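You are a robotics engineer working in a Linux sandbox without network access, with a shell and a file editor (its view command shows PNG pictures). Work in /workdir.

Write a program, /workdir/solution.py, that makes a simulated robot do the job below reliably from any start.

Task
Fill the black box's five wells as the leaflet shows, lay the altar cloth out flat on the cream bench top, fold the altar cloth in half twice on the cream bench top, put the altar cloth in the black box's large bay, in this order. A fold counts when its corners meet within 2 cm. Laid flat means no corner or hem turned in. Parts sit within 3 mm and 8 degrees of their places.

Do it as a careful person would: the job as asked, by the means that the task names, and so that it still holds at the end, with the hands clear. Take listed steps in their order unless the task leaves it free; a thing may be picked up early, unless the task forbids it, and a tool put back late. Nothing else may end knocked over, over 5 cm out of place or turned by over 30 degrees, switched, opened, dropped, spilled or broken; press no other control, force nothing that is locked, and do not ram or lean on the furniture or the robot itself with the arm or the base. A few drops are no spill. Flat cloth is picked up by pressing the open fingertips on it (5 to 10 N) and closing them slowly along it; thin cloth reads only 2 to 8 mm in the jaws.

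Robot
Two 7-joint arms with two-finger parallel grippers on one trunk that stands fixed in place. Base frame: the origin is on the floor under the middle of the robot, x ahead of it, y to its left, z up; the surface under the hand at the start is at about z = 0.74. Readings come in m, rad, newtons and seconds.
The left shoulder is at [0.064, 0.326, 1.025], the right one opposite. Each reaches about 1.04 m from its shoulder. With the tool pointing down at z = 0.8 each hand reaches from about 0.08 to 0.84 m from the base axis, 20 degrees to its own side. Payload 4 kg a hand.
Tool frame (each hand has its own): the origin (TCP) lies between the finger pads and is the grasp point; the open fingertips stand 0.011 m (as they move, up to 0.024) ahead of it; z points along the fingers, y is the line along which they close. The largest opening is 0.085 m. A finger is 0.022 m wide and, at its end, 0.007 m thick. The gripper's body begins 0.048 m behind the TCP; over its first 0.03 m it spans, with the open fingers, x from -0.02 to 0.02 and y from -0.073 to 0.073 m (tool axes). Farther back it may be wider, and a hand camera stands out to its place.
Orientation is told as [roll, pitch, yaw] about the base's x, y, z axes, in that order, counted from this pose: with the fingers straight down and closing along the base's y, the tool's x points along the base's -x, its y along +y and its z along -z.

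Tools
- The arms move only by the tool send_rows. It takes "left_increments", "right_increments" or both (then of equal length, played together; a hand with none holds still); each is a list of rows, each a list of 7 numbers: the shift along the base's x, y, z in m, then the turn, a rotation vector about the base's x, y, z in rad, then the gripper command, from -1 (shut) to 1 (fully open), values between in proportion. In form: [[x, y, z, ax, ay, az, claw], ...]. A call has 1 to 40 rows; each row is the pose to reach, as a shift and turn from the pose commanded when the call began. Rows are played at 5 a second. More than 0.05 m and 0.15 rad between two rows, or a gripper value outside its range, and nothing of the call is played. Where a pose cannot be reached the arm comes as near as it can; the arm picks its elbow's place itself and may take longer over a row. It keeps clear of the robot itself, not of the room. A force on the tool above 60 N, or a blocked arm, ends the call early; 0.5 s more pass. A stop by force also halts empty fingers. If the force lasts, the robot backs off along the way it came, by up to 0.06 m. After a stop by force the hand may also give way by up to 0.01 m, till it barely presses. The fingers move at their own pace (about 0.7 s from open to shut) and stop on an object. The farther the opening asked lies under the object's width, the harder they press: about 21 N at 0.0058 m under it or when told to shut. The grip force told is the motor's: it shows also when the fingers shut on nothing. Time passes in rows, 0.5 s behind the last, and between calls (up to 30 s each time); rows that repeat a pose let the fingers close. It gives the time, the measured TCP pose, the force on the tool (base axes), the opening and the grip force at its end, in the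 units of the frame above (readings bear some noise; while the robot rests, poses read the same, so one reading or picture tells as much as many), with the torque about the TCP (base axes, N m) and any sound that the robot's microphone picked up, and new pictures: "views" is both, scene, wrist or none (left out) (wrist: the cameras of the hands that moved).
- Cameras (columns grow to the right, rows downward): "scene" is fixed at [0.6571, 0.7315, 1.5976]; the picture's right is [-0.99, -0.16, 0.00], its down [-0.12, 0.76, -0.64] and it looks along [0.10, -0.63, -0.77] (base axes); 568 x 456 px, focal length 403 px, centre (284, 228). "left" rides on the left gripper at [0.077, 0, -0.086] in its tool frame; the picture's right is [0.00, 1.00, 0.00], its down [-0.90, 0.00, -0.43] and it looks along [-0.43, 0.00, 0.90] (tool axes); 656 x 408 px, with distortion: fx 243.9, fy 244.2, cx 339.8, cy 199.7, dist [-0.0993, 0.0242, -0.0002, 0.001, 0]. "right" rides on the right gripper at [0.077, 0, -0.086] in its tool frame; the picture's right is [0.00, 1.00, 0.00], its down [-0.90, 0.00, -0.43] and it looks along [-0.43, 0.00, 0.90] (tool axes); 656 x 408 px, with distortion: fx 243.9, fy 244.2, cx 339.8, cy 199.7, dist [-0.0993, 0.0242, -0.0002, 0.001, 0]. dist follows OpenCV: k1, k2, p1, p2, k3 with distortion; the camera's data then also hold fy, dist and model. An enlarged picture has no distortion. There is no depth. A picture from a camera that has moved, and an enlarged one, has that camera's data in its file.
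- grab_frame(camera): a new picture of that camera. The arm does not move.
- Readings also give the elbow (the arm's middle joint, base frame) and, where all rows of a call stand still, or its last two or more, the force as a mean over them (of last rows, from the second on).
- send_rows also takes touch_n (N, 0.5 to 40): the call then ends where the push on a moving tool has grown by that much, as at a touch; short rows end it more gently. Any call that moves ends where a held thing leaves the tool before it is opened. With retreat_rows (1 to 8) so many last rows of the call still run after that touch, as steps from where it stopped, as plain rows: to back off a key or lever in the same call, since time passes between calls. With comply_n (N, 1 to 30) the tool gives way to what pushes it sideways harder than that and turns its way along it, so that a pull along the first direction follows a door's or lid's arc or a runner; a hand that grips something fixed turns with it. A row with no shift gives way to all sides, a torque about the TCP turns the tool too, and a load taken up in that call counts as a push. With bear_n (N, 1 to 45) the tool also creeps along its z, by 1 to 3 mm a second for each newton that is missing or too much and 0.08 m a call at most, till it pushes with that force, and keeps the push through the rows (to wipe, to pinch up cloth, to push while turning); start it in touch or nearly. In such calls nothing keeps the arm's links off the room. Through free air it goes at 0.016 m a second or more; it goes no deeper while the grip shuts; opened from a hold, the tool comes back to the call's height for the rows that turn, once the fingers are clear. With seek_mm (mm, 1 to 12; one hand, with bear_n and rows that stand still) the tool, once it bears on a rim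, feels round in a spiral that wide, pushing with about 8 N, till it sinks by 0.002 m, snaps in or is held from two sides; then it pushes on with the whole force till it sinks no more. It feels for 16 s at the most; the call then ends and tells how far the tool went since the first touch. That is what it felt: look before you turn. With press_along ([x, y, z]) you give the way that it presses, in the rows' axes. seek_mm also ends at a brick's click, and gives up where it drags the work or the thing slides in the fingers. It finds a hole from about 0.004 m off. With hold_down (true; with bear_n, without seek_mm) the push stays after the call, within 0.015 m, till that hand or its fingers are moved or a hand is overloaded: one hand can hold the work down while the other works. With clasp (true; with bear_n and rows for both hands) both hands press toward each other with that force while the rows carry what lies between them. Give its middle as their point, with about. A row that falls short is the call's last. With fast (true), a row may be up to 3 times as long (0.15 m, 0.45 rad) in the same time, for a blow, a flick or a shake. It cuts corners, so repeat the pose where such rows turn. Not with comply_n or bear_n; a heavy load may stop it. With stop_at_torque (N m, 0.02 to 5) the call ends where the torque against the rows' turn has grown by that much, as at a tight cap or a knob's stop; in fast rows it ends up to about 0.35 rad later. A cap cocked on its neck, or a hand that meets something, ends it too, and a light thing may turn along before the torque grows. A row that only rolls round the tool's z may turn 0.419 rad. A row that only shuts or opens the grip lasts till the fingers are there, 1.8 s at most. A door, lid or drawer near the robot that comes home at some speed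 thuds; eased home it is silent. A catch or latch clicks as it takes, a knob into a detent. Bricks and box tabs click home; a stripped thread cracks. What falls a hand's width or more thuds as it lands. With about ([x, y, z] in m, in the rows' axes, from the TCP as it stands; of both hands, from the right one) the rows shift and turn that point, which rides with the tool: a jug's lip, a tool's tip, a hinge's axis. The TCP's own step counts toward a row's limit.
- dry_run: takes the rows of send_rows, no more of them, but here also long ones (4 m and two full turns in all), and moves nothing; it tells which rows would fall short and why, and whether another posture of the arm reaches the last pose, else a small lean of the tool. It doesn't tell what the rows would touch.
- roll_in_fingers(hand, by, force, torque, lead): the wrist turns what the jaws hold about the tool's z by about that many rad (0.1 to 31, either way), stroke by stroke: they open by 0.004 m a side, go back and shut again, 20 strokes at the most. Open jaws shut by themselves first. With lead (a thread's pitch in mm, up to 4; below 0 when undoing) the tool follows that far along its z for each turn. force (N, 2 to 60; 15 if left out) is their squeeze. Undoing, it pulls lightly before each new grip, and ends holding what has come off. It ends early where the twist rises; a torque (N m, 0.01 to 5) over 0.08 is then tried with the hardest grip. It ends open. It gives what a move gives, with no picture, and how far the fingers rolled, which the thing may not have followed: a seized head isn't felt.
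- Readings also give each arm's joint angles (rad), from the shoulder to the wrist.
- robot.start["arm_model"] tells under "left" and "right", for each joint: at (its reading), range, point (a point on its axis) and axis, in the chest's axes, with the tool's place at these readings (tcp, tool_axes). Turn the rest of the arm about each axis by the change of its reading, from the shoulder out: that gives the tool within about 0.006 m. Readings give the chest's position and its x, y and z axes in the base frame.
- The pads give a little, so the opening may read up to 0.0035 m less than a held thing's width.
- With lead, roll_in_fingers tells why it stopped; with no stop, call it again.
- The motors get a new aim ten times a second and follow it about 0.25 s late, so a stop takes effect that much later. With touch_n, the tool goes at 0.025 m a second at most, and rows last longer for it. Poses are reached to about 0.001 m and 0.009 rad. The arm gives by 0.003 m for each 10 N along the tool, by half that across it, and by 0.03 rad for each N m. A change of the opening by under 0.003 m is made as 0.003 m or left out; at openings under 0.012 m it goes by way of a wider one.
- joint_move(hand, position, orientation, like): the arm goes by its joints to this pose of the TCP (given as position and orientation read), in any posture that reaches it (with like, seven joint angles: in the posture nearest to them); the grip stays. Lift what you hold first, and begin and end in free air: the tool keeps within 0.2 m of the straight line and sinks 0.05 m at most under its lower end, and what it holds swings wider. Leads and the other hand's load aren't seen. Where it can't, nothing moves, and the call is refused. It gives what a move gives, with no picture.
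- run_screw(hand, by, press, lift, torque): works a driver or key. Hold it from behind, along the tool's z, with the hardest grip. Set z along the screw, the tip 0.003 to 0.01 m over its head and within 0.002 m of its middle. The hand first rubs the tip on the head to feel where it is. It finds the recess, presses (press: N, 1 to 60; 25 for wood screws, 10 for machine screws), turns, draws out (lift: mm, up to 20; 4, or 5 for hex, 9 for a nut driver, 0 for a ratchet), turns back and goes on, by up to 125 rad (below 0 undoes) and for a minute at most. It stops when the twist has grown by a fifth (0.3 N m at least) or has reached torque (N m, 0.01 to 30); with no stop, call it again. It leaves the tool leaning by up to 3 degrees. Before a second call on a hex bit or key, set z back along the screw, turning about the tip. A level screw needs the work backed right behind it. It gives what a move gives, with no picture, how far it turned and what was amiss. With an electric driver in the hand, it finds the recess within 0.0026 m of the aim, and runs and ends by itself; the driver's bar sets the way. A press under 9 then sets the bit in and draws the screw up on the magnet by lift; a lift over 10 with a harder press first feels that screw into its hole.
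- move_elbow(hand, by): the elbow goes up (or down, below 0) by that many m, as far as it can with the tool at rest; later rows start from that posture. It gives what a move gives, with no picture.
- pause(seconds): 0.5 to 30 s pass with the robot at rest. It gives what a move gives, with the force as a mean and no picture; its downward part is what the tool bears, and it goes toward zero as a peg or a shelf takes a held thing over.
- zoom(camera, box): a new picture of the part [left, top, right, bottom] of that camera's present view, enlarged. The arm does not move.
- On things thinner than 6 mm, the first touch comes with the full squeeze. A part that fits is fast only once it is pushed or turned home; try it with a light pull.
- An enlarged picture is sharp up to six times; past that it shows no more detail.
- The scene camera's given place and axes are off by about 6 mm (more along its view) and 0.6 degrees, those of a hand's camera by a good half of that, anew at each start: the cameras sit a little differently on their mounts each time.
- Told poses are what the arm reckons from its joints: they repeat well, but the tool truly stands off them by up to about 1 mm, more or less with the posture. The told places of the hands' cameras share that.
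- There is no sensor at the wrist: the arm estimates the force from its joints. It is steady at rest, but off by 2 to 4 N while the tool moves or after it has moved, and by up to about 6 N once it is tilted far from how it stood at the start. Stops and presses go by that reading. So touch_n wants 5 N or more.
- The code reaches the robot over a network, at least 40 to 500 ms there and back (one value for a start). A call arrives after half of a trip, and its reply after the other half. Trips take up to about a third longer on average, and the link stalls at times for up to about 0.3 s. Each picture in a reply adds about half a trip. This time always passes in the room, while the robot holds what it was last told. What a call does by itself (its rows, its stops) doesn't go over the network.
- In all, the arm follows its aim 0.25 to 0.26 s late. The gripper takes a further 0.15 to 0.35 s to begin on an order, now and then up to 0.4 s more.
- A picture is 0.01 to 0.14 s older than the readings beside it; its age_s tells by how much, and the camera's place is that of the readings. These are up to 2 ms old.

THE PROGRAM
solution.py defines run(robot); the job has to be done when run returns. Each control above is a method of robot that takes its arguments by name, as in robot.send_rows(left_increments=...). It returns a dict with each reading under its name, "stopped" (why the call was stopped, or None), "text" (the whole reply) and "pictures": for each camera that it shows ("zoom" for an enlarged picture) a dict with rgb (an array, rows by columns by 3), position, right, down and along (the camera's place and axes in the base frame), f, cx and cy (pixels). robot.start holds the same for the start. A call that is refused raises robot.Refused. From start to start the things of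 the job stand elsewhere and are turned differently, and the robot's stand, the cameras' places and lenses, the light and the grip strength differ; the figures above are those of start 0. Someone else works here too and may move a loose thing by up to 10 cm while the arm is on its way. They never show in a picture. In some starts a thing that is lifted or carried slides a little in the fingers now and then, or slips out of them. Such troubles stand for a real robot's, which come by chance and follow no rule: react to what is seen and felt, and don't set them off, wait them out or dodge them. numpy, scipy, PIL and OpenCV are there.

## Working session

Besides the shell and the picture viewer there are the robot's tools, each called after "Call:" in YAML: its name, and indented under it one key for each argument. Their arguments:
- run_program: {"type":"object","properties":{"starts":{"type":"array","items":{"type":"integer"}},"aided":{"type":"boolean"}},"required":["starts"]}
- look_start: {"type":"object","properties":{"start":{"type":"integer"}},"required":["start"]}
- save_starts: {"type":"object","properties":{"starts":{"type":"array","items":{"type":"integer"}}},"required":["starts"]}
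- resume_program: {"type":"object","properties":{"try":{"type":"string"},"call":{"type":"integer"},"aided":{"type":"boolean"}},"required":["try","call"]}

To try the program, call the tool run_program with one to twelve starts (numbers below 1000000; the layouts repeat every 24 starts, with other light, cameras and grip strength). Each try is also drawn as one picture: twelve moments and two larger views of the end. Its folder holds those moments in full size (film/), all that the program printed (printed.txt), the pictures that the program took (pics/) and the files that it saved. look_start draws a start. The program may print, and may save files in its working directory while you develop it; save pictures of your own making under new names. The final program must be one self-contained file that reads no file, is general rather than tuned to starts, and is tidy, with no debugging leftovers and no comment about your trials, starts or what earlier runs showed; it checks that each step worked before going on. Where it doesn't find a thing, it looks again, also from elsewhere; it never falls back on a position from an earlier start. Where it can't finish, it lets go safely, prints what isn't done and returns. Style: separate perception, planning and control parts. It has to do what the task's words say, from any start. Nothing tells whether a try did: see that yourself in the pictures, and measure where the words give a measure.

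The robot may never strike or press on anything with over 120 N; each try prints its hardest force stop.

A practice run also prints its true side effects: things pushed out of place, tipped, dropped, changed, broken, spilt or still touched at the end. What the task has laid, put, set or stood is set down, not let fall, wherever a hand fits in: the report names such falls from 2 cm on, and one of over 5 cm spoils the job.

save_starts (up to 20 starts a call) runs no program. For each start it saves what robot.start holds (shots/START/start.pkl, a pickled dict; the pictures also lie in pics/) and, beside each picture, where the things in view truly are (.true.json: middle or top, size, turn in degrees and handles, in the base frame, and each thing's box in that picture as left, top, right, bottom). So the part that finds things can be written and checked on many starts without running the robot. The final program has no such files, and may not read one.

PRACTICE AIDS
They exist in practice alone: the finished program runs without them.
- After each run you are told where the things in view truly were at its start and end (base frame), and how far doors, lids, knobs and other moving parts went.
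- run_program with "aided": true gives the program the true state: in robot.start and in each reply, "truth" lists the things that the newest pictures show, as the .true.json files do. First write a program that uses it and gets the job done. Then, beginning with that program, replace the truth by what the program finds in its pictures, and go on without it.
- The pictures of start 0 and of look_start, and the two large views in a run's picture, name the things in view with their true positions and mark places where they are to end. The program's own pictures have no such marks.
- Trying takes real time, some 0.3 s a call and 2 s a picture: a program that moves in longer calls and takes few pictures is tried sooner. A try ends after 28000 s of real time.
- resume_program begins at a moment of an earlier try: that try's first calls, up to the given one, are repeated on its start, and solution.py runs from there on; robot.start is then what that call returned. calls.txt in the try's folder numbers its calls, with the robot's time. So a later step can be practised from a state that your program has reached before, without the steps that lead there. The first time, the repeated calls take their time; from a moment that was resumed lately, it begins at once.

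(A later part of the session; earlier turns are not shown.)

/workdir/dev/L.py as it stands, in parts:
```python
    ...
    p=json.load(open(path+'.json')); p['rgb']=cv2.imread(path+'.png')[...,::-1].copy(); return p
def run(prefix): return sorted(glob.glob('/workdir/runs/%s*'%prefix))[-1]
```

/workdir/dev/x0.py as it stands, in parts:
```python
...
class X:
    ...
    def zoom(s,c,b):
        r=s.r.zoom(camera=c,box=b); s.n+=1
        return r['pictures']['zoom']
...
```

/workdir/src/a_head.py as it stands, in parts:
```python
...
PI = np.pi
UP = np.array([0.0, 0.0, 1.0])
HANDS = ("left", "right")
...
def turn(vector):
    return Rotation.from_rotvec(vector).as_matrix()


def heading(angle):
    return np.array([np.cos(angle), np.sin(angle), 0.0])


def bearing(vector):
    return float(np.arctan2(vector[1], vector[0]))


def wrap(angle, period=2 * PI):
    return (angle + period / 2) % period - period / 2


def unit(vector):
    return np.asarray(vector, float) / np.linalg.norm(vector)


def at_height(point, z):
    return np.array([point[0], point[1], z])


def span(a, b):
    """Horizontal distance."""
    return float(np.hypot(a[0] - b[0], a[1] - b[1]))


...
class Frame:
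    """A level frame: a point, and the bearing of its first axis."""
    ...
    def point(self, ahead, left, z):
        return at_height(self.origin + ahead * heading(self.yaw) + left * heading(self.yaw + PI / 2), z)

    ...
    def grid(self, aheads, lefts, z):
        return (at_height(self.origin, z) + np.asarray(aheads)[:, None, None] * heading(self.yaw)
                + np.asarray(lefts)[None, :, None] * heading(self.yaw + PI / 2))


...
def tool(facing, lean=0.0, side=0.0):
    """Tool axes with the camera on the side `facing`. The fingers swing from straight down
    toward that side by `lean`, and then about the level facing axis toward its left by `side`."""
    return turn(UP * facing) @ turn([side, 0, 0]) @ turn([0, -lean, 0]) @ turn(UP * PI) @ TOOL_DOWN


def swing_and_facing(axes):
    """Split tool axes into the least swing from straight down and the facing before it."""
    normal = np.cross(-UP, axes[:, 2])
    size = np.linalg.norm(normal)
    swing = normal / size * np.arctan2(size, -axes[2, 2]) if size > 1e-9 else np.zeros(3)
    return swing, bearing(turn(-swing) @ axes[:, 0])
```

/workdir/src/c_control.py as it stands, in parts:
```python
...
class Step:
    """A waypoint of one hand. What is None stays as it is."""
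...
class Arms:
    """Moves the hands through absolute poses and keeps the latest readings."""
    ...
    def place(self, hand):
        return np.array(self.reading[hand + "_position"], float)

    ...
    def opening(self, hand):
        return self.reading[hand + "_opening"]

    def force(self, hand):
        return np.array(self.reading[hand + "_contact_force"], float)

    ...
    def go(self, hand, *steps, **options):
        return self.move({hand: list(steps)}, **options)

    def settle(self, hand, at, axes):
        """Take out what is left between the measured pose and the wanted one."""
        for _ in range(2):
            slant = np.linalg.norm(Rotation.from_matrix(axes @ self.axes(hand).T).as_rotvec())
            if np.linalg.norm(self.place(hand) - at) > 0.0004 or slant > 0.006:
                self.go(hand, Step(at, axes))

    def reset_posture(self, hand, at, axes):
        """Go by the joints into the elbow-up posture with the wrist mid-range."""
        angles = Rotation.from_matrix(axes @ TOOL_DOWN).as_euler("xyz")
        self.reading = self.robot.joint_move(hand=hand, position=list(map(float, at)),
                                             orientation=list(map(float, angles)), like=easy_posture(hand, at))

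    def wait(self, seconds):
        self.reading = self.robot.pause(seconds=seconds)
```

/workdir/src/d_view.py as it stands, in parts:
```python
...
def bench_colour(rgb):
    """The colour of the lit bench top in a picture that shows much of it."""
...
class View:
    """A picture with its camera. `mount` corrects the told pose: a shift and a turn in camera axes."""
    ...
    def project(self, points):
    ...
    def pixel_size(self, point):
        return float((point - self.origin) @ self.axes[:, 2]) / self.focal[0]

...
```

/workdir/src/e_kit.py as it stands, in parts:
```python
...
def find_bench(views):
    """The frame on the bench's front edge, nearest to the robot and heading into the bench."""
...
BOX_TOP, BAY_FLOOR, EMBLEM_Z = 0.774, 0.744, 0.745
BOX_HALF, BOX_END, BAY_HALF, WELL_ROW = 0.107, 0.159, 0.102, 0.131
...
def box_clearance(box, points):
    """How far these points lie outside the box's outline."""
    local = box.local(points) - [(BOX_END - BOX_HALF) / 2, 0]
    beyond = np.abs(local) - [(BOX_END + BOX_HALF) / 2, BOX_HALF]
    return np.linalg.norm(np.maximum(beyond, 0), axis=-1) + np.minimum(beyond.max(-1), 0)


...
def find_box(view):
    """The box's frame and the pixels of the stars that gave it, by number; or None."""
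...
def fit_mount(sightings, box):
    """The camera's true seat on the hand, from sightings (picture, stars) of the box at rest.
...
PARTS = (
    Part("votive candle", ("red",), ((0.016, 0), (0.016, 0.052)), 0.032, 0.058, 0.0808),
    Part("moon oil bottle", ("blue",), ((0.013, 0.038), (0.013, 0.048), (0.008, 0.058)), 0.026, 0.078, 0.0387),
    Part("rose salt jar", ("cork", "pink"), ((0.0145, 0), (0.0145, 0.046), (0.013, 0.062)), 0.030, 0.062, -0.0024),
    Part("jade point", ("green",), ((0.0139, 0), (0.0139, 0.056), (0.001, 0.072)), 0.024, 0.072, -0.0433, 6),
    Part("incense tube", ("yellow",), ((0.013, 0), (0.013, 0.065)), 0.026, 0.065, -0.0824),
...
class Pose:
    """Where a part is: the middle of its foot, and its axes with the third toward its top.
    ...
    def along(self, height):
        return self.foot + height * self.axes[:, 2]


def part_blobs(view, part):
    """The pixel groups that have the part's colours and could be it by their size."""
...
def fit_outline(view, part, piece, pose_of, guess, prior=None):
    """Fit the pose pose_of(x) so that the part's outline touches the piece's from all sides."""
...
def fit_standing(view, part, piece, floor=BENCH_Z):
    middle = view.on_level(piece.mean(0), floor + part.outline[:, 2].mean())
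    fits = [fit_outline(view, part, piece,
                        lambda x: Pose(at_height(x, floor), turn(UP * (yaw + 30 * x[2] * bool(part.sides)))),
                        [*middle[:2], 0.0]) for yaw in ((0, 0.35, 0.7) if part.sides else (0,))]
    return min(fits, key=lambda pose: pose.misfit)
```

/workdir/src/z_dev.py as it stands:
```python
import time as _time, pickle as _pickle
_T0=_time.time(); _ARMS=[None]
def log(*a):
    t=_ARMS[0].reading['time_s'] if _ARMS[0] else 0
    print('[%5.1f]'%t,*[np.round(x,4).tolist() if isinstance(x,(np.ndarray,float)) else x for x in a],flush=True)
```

```bash
cd /workdir; cat > src/b_reach.py <<'EOF'

# ======================================================================================
# Planning: reach
# ======================================================================================

SHOULDER = {"left": np.array([0.06, 0.33, 1.025]), "right": np.array([0.06, -0.33, 1.025])}
OUTWARD = {"left": 1.0, "right": -1.0}
WRIST_TO_TCP, UPPER_ARM, FOREARM = 0.3095, 0.42, 0.314
CAMERA_SEAT = np.array([0.077, 0.0, -0.086])
PLUMB_LEAN = 0.445  # the lean at which a hand's camera looks straight down


def wrist_offset(hand, at, axes):
    return at - WRIST_TO_TCP * axes[:, 2] - SHOULDER[hand]


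def forearm_bearing(hand, at, axes):
    return bearing(wrist_offset(hand, at, axes) + 0.05 * heading(0.0)) - 0.25 * OUTWARD[hand]


def free_facing(hand, at, axes, facing):
    """The same facing, counted within the last joint's range."""
    middle = forearm_bearing(hand, at, axes)
    return middle + wrap(facing - middle)


def spare_reach(hand, at, axes):
    """The room in metres that the pose leaves to the arm's nearest limit; below 0 it is out of reach."""
    wrist = wrist_offset(hand, at, axes)
    length = np.linalg.norm(wrist)
    dip = np.arccos(np.clip((length ** 2 + FOREARM ** 2 - UPPER_ARM ** 2) / (2 * length * FOREARM), -1, 1))
    forearm = turn(dip * unit(np.cross(UP, wrist))) @ wrist / length
    bend = np.arccos(np.clip(forearm @ axes[:, 2], -1, 1))
    twist = abs(wrap(swing_and_facing(axes)[1] - forearm_bearing(hand, at, axes)))
    return min(UPPER_ARM + FOREARM - 0.004 - length, length - 0.27, 0.2 * (2.0 - bend), 0.2 * (2.6 - twist))


def easy_posture(hand, at):
    inward = -OUTWARD[hand] * bearing(at - SHOULDER[hand])
    return [inward - 0.4, 0.6, -0.6, 1.4, 0.3, 1.5, -0.4]


def viewpoint(hand, target, distance, facings, leans=(PLUMB_LEAN, 0.6, 0.75, 0.9, 1.05, 1.2), ahead=0.0):
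    """The first pose in reach whose camera has the target at this distance, `ahead` rad above its axis."""
    for lean, facing in itertools.product(leans, facings):
        axes = tool(facing, lean)
        slant = lean - PLUMB_LEAN + ahead
        camera = target + distance * (np.cos(slant) * UP - np.sin(slant) * heading(facing))
        at = camera - axes @ CAMERA_SEAT
        if spare_reach(hand, at, axes) > 0.005:
            return at, axes
    return None
EOF
cat > src/f_plan_kit.py <<'EOF'

# ======================================================================================
# Planning: the wells
# ======================================================================================

CARRY_Z = 0.888     # a held part passes over all others
GRIP_HEIGHT = 0.057  # of the TCP above a part's foot
JAW_PLAY = 0.012


def well_of(box, part, z=BAY_FLOOR):
    return box.point(WELL_ROW, part.well, z)


def grip_point(foot, facing, lean):
    """Where the TCP is when the pads' ends hold a part that stands on `foot`."""
    return foot + GRIP_HEIGHT * UP - 0.016 * np.sin(lean) * heading(facing)


def seating_facings(box, part):
    """Facings at the well that keep the fingers out of the row and a prism's faces in line."""
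    row = box.yaw + PI / 2
    return [row + side * PI / 6 for side in (-1, 1, -5, 5)] if part.sides else [row, row + PI]


def seating_pose(hand, box, part, leans=np.arange(PLUMB_LEAN, 1.0, 0.05)):
    """The facing and the least lean with which the hand reaches the part's well."""
    for lean in leans:
        spares = {facing: min(spare_reach(hand, grip_point(well_of(box, part, z), facing, lean), tool(facing, lean))
                              for z in (BAY_FLOOR, CARRY_Z - GRIP_HEIGHT)) for facing in seating_facings(box, part)}
        facing = max(spares, key=lambda f: min(spares[f], 0.05) - 0.01 * abs(wrap(f)))
        if spares[facing] > 0.012:
            return facing, lean
    return None


def finger_room(at, facing, opening, others):
    """The least gap, seen from above, between the open fingers and other parts {part: pose}."""
    room = np.inf
    for part, pose in others.items():
        local = np.abs(Frame(at, facing).local([pose.along(h) for h in np.linspace(0, part.height, 4)]))
        beyond = np.abs(local - [0, opening / 2 + 0.012]) - [0.02, 0.012]
        room = min(room, np.linalg.norm(np.maximum(beyond, 0), axis=1).min() - part.width / 2)
    return room


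def grasp_facing(hand, part, pose, lean, others, wanted):
    """The facing for taking a standing part: clear of its neighbours, in reach, near the wanted one."""
    first, step = (bearing(pose.axes[:, 0]), PI / 3) if part.sides else (wanted, PI / 18)
    scores = {}
    for facing in wrap(first + np.arange(round(2 * PI / step)) * step):
        at, axes = grip_point(pose.foot, facing, lean), tool(facing, lean)
        if min(spare_reach(hand, at, axes), spare_reach(hand, at_height(at, CARRY_Z), axes)) > 0.005:
            room = finger_room(at, facing, part.width + JAW_PLAY, others)
            scores[facing] = min(room, 0.012) - 0.003 * abs(wrap(facing - wanted))
    return max(scores, key=scores.get) if scores else None
EOF
cat > src/g_eyes.py <<'EOF'

class Eyes:
    """Takes pictures with the hands' cameras and keeps what is known about these."""

    def __init__(self, robot, arms):
        self.robot, self.arms = robot, arms
        self.mount = {hand: np.zeros(6) for hand in HANDS}
        self.lens = {hand: robot.start["pictures"][hand] for hand in HANDS}
        self.white = {hand: bench_colour(self.lens[hand]["rgb"]) for hand in HANDS}
        self.seat = {}
        for hand in HANDS:
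            view, axes = View(self.lens[hand]), arms.axes(hand)
            self.seat[hand] = axes.T @ (view.origin - arms.place(hand)), axes.T @ view.axes

    def view(self, hand, picture):
        return View(picture, self.mount[hand], self.white[hand])

    def expected(self, hand):
        """The camera as it stands now, without a new picture."""
        shift, axes = (self.arms.axes(hand) @ part for part in self.seat[hand])
        return self.view(hand, {**self.lens[hand], "position": self.arms.place(hand) + shift,
                                "right": axes[:, 0], "down": axes[:, 1], "along": axes[:, 2]})

    def look(self, hand):
        return self.view(hand, self.robot.grab_frame(camera=hand)["pictures"][hand])

    def close_up(self, hand, points, margin):
        """An enlarged picture that holds these points with a margin in metres round them."""
        camera = self.expected(hand)
        points = np.reshape(points, (-1, 3))
        pixels, margin = camera.project(points), margin / camera.pixel_size(points.mean(0))
        low, high = pixels.min(0) - margin, pixels.max(0) + margin
        half = min(max(np.max((high - low) / camera.size), 1 / 6), 1) * camera.size / 2
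        middle = np.clip((low + high) / 2, half, camera.size - half)
        box = [int(v) for v in (*(middle - half), *(middle + half))]
        return self.view(hand, self.robot.zoom(camera=hand, box=box)["pictures"]["zoom"])
EOF
python3 - <<'EOF'
s=open('/workdir/src/c_control.py').read()
s=s.replace('''    def settle(self''','''    def travel(self, hand, at, axes, height, opening=None):
        """Go to the pose by way of this height, or higher where either end lies higher."""
        here, steps = self.place(hand), []
        if here[2] < height - 0.005:
            steps.append(Step(at_height(here, height)))
        steps.append(Step(at_height(at, max(at[2], height)), axes, opening))
        if at[2] < height:
            steps.append(Step(at))
        return self.go(hand, *steps)

    def settle(self''')
open('/workdir/src/c_control.py','w').write(s)
EOF
cat > dev/e31.py <<'EOF'
def run(robot):
    A=Arms(robot); _ARMS[0]=A; E=Eyes(robot,A); h='right'
    def truth(n):
        return {t['name']:t for t in A.reading.get('truth',[])}.get(n)
    bench=find_bench([E.view(k,E.lens[k]) for k in HANDS]); log('bench',bench)
    at,ax=viewpoint(h,bench.point(0.15,-0.3,0.74),0.40,[bench.yaw],ahead=0.3)
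    A.reset_posture(h,at,ax); v=E.look(h); E.white[h]=v.white=bench_colour(v.rgb)
    box,stars=find_box(v); S=[(v.picture,stars)]; survey=v.picture
    for f,d in((1.2,0.24),(-1.2,0.24)):
        at,ax=viewpoint(h,box.origin,d,[bench.yaw+f*k for k in(1,0.8,0.6,0.4)],ahead=0.1)
        A.travel(h,at,ax,0.87); v=E.look(h); S.append((v.picture,find_box(v)[1]))
    E.mount[h],e=fit_mount(S,box); log('mount',E.mount[h],e)
    v=E.view(h,survey); box=find_box(v)[0]; log('box',box.origin,np.degrees(box.yaw))
    poses={}
    for P in PARTS:
        c=[fit_standing(v,P,q) for q in part_blobs(v,P)]
        c=[p for p in c if box_clearance(box,p.foot)>0 and 0<bench.local(p.foot)[0]<0.36]
        poses[P]=min(c,key=lambda p:p.misfit); log(P.name,[(p.foot.round(3).tolist(),round(p.misfit,4)) for p in c])
    for P in PARTS:
        seat,lean=seating_pose(h,box,P); pose=poses.pop(P)
        for k in range(3):
            f=grasp_facing(h,P,pose,lean,poses,seat); ax=tool(f,lean)
            top=pose.along(P.height)
            A.travel(h,at_height(grip_point(pose.foot,f,lean)-0.012*heading(f),0.862),ax,0.862,0.06)
            v=E.close_up(h,top,0.035); c=[fit_standing(v,P,q) for q in part_blobs(v,P)]
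            if not c:
                v=E.look(h); c=[fit_standing(v,P,q) for q in part_blobs(v,P)]
            new=min(c,key=lambda p:p.misfit); moved=span(new.foot,pose.foot); pose=new
            t=truth(P.name); log(P.name,'f',f,'lean',lean,pose.foot,np.degrees(bearing(pose.axes[:,0])),'misfit',pose.misfit,'moved',moved,t and (t['centre'],t['yaw']))
            if moved<0.008: break
        f=grasp_facing(h,P,pose,lean,poses,f); ax=tool(f,lean); g=grip_point(pose.foot,f,lean)
        A.go(h,Step(at_height(g,0.85),ax,P.width+JAW_PLAY),Step(at_height(g,0.74+P.height+0.026))); 
        A.go(h,Step(g,ax),touch_n=8); log('down',A.place(h)-g)
        A.go(h,Step(opening=0.0)); log('grip',A.opening(h),A.reading[h+'_finger_force'],A.force(h),A.place(h)-g)
        inhand=A.axes(h).T@(pose.foot-A.place(h))
        ax=tool(seat,lean); w=grip_point(well_of(box,P),seat,lean)
        look=at_height(w,CARRY_Z)-heading(box.yaw+PI/2)*max(0,P.well+0.0)
        ok=A.travel(h,look,ax,CARRY_Z); log('carry',ok,A.opening(h))
        v=E.look(h); r=find_box(v); log('box',r and (r[0].origin.round(4),np.degrees(r[0].yaw).round(2),len(r[1])))
        if r: box=r[0]
        foot=A.place(h)+A.axes(h)@inhand
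        v=E.close_up(h,[foot,foot+UP*P.height],0.022)
        q=part_blobs(v,P)
        if q:
            def po(x): 
                R=turn(x[2]*20*A.axes(h)[:,1])@turn(UP*seat); return Pose(foot+x[0]*heading(seat)+x[1]*UP+GRIP_HEIGHT*(UP-R[:,2]),R)
            p=fit_outline(v,P,q[0],po,[0,0,0.]); log('inhand',Frame(foot,seat).local(p.foot),p.foot[2]-foot[2],'tilt',np.degrees(p.axes[:,2]@heading(seat)),p.misfit)
        seat,_=seating_pose(h,box,P,[lean]); ax=tool(seat,lean)
        w=well_of(box,P)-ax@inhand
        A.go(h,Step(at_height(w,CARRY_Z),ax),Step(w+UP*0.036)); A.settle(h,w+UP*0.036,ax); f0=A.force(h)
        A.go(h,Step(w-UP*0.004,ax),touch_n=7); log('insert',A.place(h)-w,A.force(h)-f0,A.reading['stopped'])
        A.go(h,Step(opening=P.width+JAW_PLAY),Step(),Step(at_height(w,0.865)))
        v=E.close_up(h,well_of(box,P,0.79),0.04); A.wait(0.5); t=truth(P.name); log('   truth',t and (t['centre'],t['yaw'],t['tilt'],t['foot_top_z']),well_of(box,P))
EOF
cat > dev/b.sh <<'EOF'
#!/bin/bash
cd /workdir; cat src/a_head.py src/d_view.py src/e_kit.py src/b_reach.py src/f_plan_kit.py src/c_control.py src/g_eyes.py src/z_dev.py dev/$1.py > solution.py; python3 -c "import ast;ast.parse(open('solution.py').read())"
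EOF
chmod +x dev/b.sh; dev/b.sh e31
```

```text
(no output)
```

Call:
run_program:
  starts: [0,1,2,16]
  aided: true

```text
start 0: the program crashed; ended at 44 s after 24 calls; force stops 0; side effects: none; picture: runs/036_start0/film.png
truly, at the start (base frame, m): altar kit box middle [0.764, -0.326, 0.757], turned -80.0 degrees; votive candle middle [0.598, -0.157, 0.769], turned -80.0 degrees; moon oil bottle middle [0.567, -0.052, 0.779], turned -102.0 degrees; rose salt jar middle [0.571, -0.429, 0.771], turned -62.0 degrees; jade point middle [0.527, -0.104, 0.776], turned -60.0 degrees; incense tube middle [0.57, -0.297, 0.772], turned -113.0 degrees; altar cloth middle [0.677, 0.399, 0.761], its own corners [[0.578, 0.473, 0.742], [0.596, 0.325, 0.741], [0.648, 0.278, 0.741], [0.799, 0.43, 0.741]], 33% lying open; cream bench top top [0.85, 0.1, 0.74], turned 180.0 degrees; black box's large bay top [0.76, -0.301, 0.744], turned -170.0 degrees
truly, at the end (base frame, m): altar kit box middle [0.765, -0.327, 0.757], turned -80.0 degrees; votive candle middle [0.863, -0.417, 0.781], turned -80.0 degrees; moon oil bottle middle [0.567, -0.052, 0.779], turned -102.0 degrees; rose salt jar middle [0.571, -0.429, 0.771], turned -62.0 degrees; jade point middle [0.527, -0.104, 0.776], turned -60.0 degrees; incense tube middle [0.57, -0.297, 0.772], turned -113.0 degrees; altar cloth middle [0.677, 0.399, 0.761], its own corners [[0.578, 0.473, 0.742], [0.596, 0.325, 0.741], [0.648, 0.278, 0.741], [0.799, 0.43, 0.741]], 33% lying open; cream bench top top [0.85, 0.1, 0.74], turned 180.0 degrees; black box's large bay top [0.761, -0.302, 0.744], turned -170.0 degrees
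[  0.0] bench Frame(origin=array([ 0.48887172, -0.0005835 ,  0.        ]), yaw=np.float64(-0.0011935711122278408))
[ 18.6] mount [-0.0006, 0.001, -0.0051, -0.0003, -0.0008, -0.0004] 0.0002
[ 18.6] box [0.76, -0.3016, 0.745] -80.0173
[ 18.6] votive candle [([0.6, -0.154, 0.74], 0.0016)]
[ 18.6] moon oil bottle [([0.567, -0.051, 0.74], 0.0062)]
[ 18.6] rose salt jar [([0.571, -0.43, 0.74], 0.0019)]
[ 18.6] jade point [([0.527, -0.104, 0.74], 0.0022)]
[ 18.6] incense tube [([0.57, -0.298, 0.74], 0.0017)]
[ 22.5] votive candle f 0.1742 lean 0.445 [0.5982, -0.1571, 0.74] 0.0 misfit 0.0004 moved 0.0035 ([0.598, -0.157, 0.769], -80.0)
[ 25.6] down [0.0002, -0.0005, 0.0]
[ 27.4] grip 0.032 21.6 [-2.0, 0.2, 0.1] [0.0002, -0.0006, 0.0003]
[ 30.6] carry True 0.032
[ 30.6] box (array([ 0.7603, -0.3012,  0.745 ]), np.float64(-80.04), 7)
[ 30.6] inhand [0.0003, 0.0] 0.0019 tilt 0.5439 0.0008
[ 37.5] stop stopped in row 1 (right hand): the force on the tool changed by as much as was asked; the commanded pose now lies on the row's line, as far along as the tool got []
[ 37.5] insert [-0.0001, -0.0007, 0.0082] [-0.8, 0.6, 2.2] stopped in row 1 (right hand): the force on the tool changed by as much as was asked; the commanded pose now lies on the row's line, as far along as the tool got
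[ 40.7]    truth ([0.863, -0.417, 0.781], -80.0, 0, [0.752, 0.81]) [0.8625, -0.4163, 0.744]
Traceback (most recent call last):
  File "solution.py", line 701, in run
    new=min(c,key=lambda p:p.misfit); moved=span(new.foot,pose.foot); pose=new
ValueError: min() iterable argument is empty

start 1: the program crashed; ended at 21 s after 6 calls; force stops 0; side effects: none; picture: runs/036_start1/film.png
truly, at the start (base frame, m): altar kit box middle [0.777, -0.287, 0.757], turned -93.0 degrees; votive candle middle [0.584, -0.336, 0.769], turned -88.0 degrees; moon oil bottle middle [0.59, -0.274, 0.779], turned -99.0 degrees; rose salt jar middle [0.646, -0.513, 0.771], turned -117.0 degrees; jade point middle [0.601, -0.149, 0.776], turned -100.0 degrees; incense tube middle [0.605, -0.385, 0.772], turned -84.0 degrees; altar cloth middle [0.727, 0.349, 0.761], its own corners [[0.628, 0.423, 0.742], [0.646, 0.276, 0.741], [0.698, 0.228, 0.741], [0.849, 0.38, 0.741]], 33% lying open; cream bench top top [0.9, 0.05, 0.74], turned -180.0 degrees; black box's large bay top [0.778, -0.261, 0.744], turned 177.0 degrees
truly, at the end (base frame, m): altar kit box middle [0.777, -0.287, 0.757], turned -93.0 degrees; votive candle middle [0.584, -0.336, 0.769], turned -88.0 degrees; moon oil bottle middle [0.59, -0.274, 0.779], turned -99.0 degrees; rose salt jar middle [0.646, -0.513, 0.771], turned -117.0 degrees; jade point middle [0.601, -0.149, 0.776], turned -100.0 degrees; incense tube middle [0.605, -0.385, 0.772], turned -84.0 degrees; altar cloth middle [0.727, 0.349, 0.761], its own corners [[0.628, 0.423, 0.742], [0.646, 0.276, 0.741], [0.698, 0.228, 0.741], [0.849, 0.38, 0.741]], 33% lying open; cream bench top top [0.9, 0.05, 0.74], turned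 -180.0 degrees; black box's large bay top [0.778, -0.261, 0.744], turned 177.0 degrees; leaflet middle [1.07, -0.071, 0.873], turned -82.0 degrees
[  0.0] bench Frame(origin=array([5.40984998e-01, 1.68967881e-04, 0.00000000e+00]), yaw=np.float64(0.0003123337539122261))
[ 19.9] mount [0.0006, -0.0027, -0.0022, -0.0012, -0.0056, -0.0093] 0.0002
[ 19.9] box [0.7776, -0.2617, 0.745] -93.2376
[ 19.9] votive candle [([0.583, -0.338, 0.74], 0.0007)]
Traceback (most recent call last):
  File "solution.py", line 691, in run
    poses[P]=min(c,key=lambda p:p.misfit); log(P.name,[(p.foot.round(3).tolist(),round(p.misfit,4)) for p in c])
             ~~~^^^^^^^^^^^^^^^^^^^^^^^^^
ValueError: min() iterable argument is empty

start 2: the program crashed; ended at 18 s after 6 calls; force stops 0; side effects: none; picture: runs/036_start2/film.png
truly, at the start (base frame, m): altar kit box middle [0.755, -0.391, 0.757], turned -94.0 degrees; votive candle middle [0.599, -0.431, 0.769], turned -86.0 degrees; moon oil bottle middle [0.596, -0.214, 0.779], turned -100.0 degrees; rose salt jar middle [0.687, -0.594, 0.771], turned -80.0 degrees; jade point middle [0.576, -0.368, 0.776], turned -62.0 degrees; incense tube middle [0.633, -0.563, 0.772], turned -98.0 degrees; altar cloth middle [0.727, 0.249, 0.761], its own corners [[0.628, 0.323, 0.742], [0.646, 0.175, 0.741], [0.698, 0.128, 0.741], [0.849, 0.28, 0.741]], 33% lying open; cream bench top top [0.9, -0.05, 0.74], turned 180.0 degrees; black box's large bay top [0.757, -0.365, 0.744], turned 176.0 degrees
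truly, at the end (base frame, m): altar kit box middle [0.755, -0.391, 0.757], turned -94.0 degrees; votive candle middle [0.599, -0.431, 0.769], turned -86.0 degrees; moon oil bottle middle [0.596, -0.214, 0.779], turned -100.0 degrees; rose salt jar middle [0.687, -0.594, 0.771], turned -80.0 degrees; jade point middle [0.576, -0.368, 0.776], turned -62.0 degrees; incense tube middle [0.633, -0.563, 0.772], turned -98.0 degrees; altar cloth middle [0.727, 0.249, 0.761], its own corners [[0.628, 0.323, 0.742], [0.646, 0.175, 0.741], [0.698, 0.128, 0.741], [0.849, 0.28, 0.741]], 33% lying open; cream bench top top [0.9, -0.05, 0.74], turned 180.0 degrees; black box's large bay top [0.757, -0.365, 0.744], turned 176.0 degrees; leaflet middle [1.032, -0.133, 0.873], turned -104.0 degrees
[  0.0] bench Frame(origin=array([ 0.54061719, -0.00326794,  0.        ]), yaw=np.float64(-0.006044752410308769))
[ 18.1] mount [0.0016, 0.0013, -0.0035, 0.0052, -0.0006, -0.0026] 0.0002
[ 18.1] box [0.7567, -0.365, 0.745] -94.1621
[ 18.1] votive candle [([0.6, -0.434, 0.74], 0.0015)]
Traceback (most recent call last):
  File "solution.py", line 691, in run
    poses[P]=min(c,key=lambda p:p.misfit); log(P.name,[(p.foot.round(3).tolist(),round(p.misfit,4)) for p in c])
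             ~~~^^^^^^^^^^^^^^^^^^^^^^^^^
ValueError: min() iterable argument is empty

start 16: the program crashed; ended at 46 s after 24 calls; force stops 0; side effects: none; picture: runs/036_start16/film.png
truly, at the start (base frame, m): altar kit box middle [0.387, -0.71, 0.757], turned -116.0 degrees; votive candle middle [0.175, -0.656, 0.769], turned -153.0 degrees; moon oil bottle middle [0.322, -0.527, 0.779], turned -107.0 degrees; rose salt jar middle [0.191, -0.828, 0.771], turned -146.0 degrees; jade point middle [0.23, -0.593, 0.776], turned -116.0 degrees; incense tube middle [0.154, -0.755, 0.772], turned -102.0 degrees; altar cloth middle [0.761, -0.267, 0.761], its own corners [[0.743, -0.145, 0.742], [0.652, -0.262, 0.741], [0.655, -0.333, 0.741], [0.869, -0.331, 0.741]], 33% lying open; cream bench top top [0.672, -0.601, 0.74], turned 135.0 degrees; black box's large bay top [0.399, -0.687, 0.744], turned 154.0 degrees
truly, at the end (base frame, m): altar kit box middle [0.388, -0.71, 0.757], turned -116.0 degrees; votive candle middle [0.414, -0.84, 0.781], turned -163.0 degrees; moon oil bottle middle [0.322, -0.527, 0.779], turned -107.0 degrees; rose salt jar middle [0.191, -0.828, 0.771], turned -146.0 degrees; jade point middle [0.23, -0.593, 0.776], turned -116.0 degrees; altar cloth middle [0.761, -0.267, 0.761], its own corners [[0.743, -0.145, 0.742], [0.652, -0.262, 0.741], [0.655, -0.333, 0.741], [0.869, -0.331, 0.741]], 33% lying open; cream bench top top [0.672, -0.601, 0.74], turned 135.0 degrees; black box's large bay top [0.399, -0.687, 0.744], turned 154.0 degrees
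[  0.0] bench Frame(origin=array([ 0.38036485, -0.37552736,  0.        ]), yaw=np.float64(-0.7789985401563794))
[ 16.4] mount [0.001, 0.0002, 0.006, 0.0045, -0.0001, 0.003] 0.0002
[ 16.4] box [0.399, -0.6873, 0.745] -116.3216
[ 16.4] votive candle [([0.174, -0.657, 0.74], 0.0008)]
[ 16.4] moon oil bottle [([0.321, -0.527, 0.74], 0.0049)]
[ 16.4] rose salt jar [([0.191, -0.828, 0.74], 0.0015)]
[ 16.4] jade point [([0.231, -0.592, 0.74], 0.0016)]
[ 16.4] incense tube [([0.153, -0.756, 0.74], 0.0024)]
[ 21.4] votive candle f -0.2849 lean 0.445 [0.1744, -0.6554, 0.74] 0.0 misfit 0.0005 moved 0.0017 ([0.175, -0.656, 0.769], -153.0)
[ 25.6] down [0.0003, 0.0002, 0.0]
[ 27.2] grip 0.032 42.3 [0.5, -0.4, -0.6] [0.0, -0.0003, 0.0003]
[ 30.3] carry True 0.032
[ 30.3] box (array([ 0.3991, -0.6871,  0.745 ]), np.float64(-116.33), 7)
[ 30.3] inhand [0.0008, -0.0] 0.0058 tilt -0.2604 0.0005
[ 38.2] stop stopped in row 1 (right hand): the force on the tool changed by as much as was asked; the commanded pose now lies on the row's line, as far along as the tool got []
[ 38.2] insert [-0.0001, 0.0003, 0.0076] [-2.2, 0.2, 1.2] stopped in row 1 (right hand): the force on the tool changed by as much as was asked; the commanded pose now lies on the row's line, as far along as the tool got
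[ 42.2]    truth ([0.414, -0.84, 0.781], -163.0, 0, [0.752, 0.81]) [0.4135, -0.8403, 0.744]
Traceback (most recent call last):
  File "solution.py", line 701, in run
    new=min(c,key=lambda p:p.misfit); moved=span(new.foot,pose.foot); pose=new
ValueError: min() iterable argument is empty
```

```bash
cd /workdir; ls runs/036_start0/pics runs/036_start16/pics | grep png | tr '\n' ' '; python3 - <<'EOF'
import cv2,numpy as np,glob
fs=[]
for s in(0,16):
    f=sorted(glob.glob(f'runs/036_start{s}/pics/*zoom.png')); fs+=f[:4]
fs+=['runs/036_start1/pics/002_right.png',sorted(glob.glob('runs/036_start0/pics/*right.png'))[4]]
ims=[cv2.resize(cv2.imread(f),(524,326)) for f in fs]
while len(ims)%3: ims.append(ims[0]*0)
cv2.imwrite('tmp/a.png',np.vstack([np.hstack(ims[i:i+3]) for i in range(0,len(ims),3)]))
EOF
```

```text
000_left.png 000_right.png 000_scene.png 003_right.png 005_right.png 008_right.png 010_zoom.png 017_right.png 018_zoom.png 025_zoom.png 029_zoom.png 030_right.png 000_left.png 000_right.png 000_scene.png 003_right.png 005_right.png 008_right.png 011_zoom.png 017_right.png 018_zoom.png 026_zoom.png 029_zoom.png 030_right.png [ WARN:0@0.115] global loadsave.cpp:275 findDecoder imread_('runs/036_start1/pics/002_right.png'): can't open/read file: check file path/integrity
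Traceback (most recent call last):
  File "<stdin>", line 6, in <module>
cv2.error: OpenCV(4.12.0) /io/opencv/modules/imgproc/src/resize.cpp:4208: error: (-215:Assertion failed) !ssize.empty() in function 'resize'
```

View /workdir/tmp/a.png

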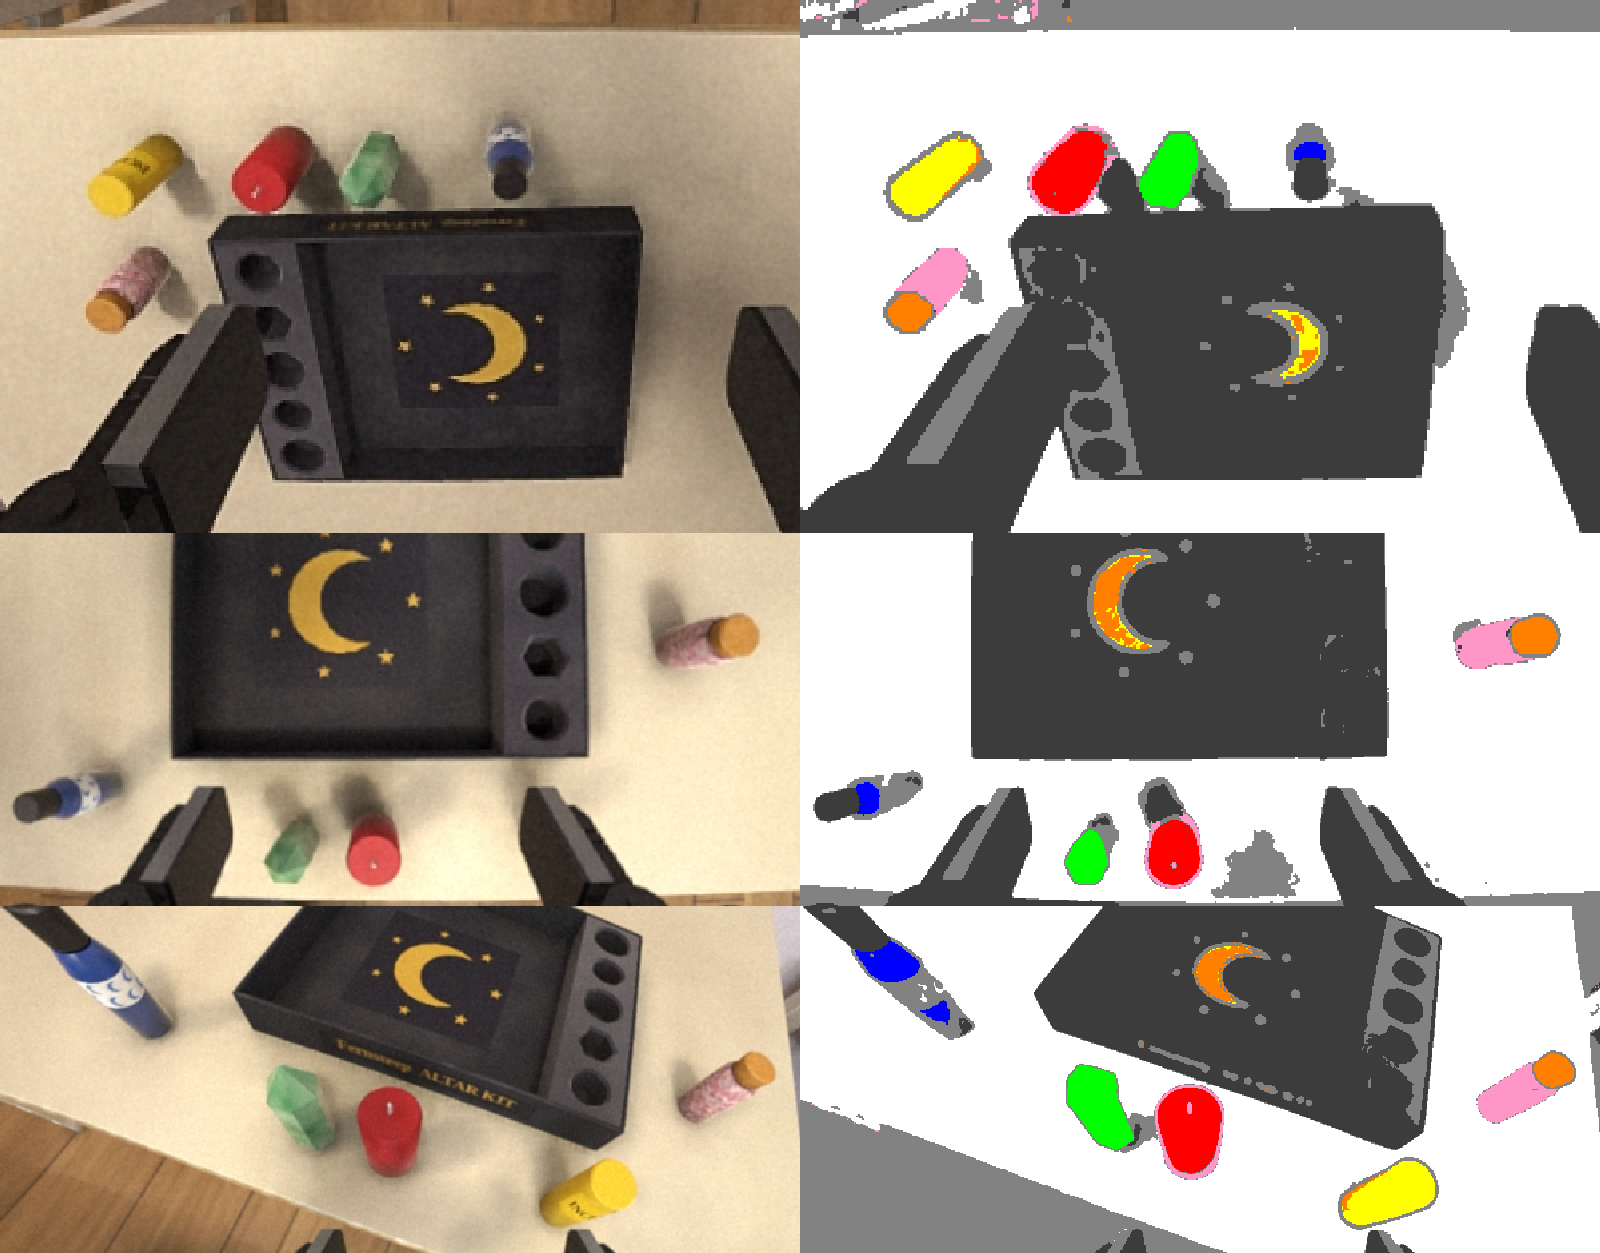

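```bash
cd /workdir; cat > dev/grid.py <<'EOF'
import sys,cv2,glob,numpy as np,os
# grid.py cols width pattern...   (patterns relative to runs/)
cols=int(sys.argv[1]); W=int(sys.argv[2]); fs=[]
for p in sys.argv[3:]: fs+=sorted(glob.glob('/workdir/runs/'+p+'.png'))
ims=[]
for f in fs:
    im=cv2.imread(f); k=W/im.shape[1]; im=cv2.resize(im,(W,int(im.shape[0]*k)),interpolation=cv2.INTER_AREA if k<1 else cv2.INTER_CUBIC)
    cv2.putText(im,f.split('/')[3].split('start')[-1]+' '+os.path.basename(f)[:-4],(3,14),0,0.45,(0,0,255),1); ims.append(im)
H=max(i.shape[0] for i in ims); out=np.zeros(((len(ims)+cols-1)//cols*H,cols*W,3),np.uint8)
for k,i in enumerate(ims): out[k//cols*H:k//cols*H+i.shape[0],k%cols*W:k%cols*W+W]=i
cv2.imwrite('/workdir/tmp/a.png',out); print(len(fs),out.shape)
EOF
python3 dev/grid.py 3 480 '036_start0/pics/0[123]*' '036_start16/pics/0[12]*zoom' '036_start[12]/pics/003_right'
```

```text
12 (1204, 1440, 3)
```

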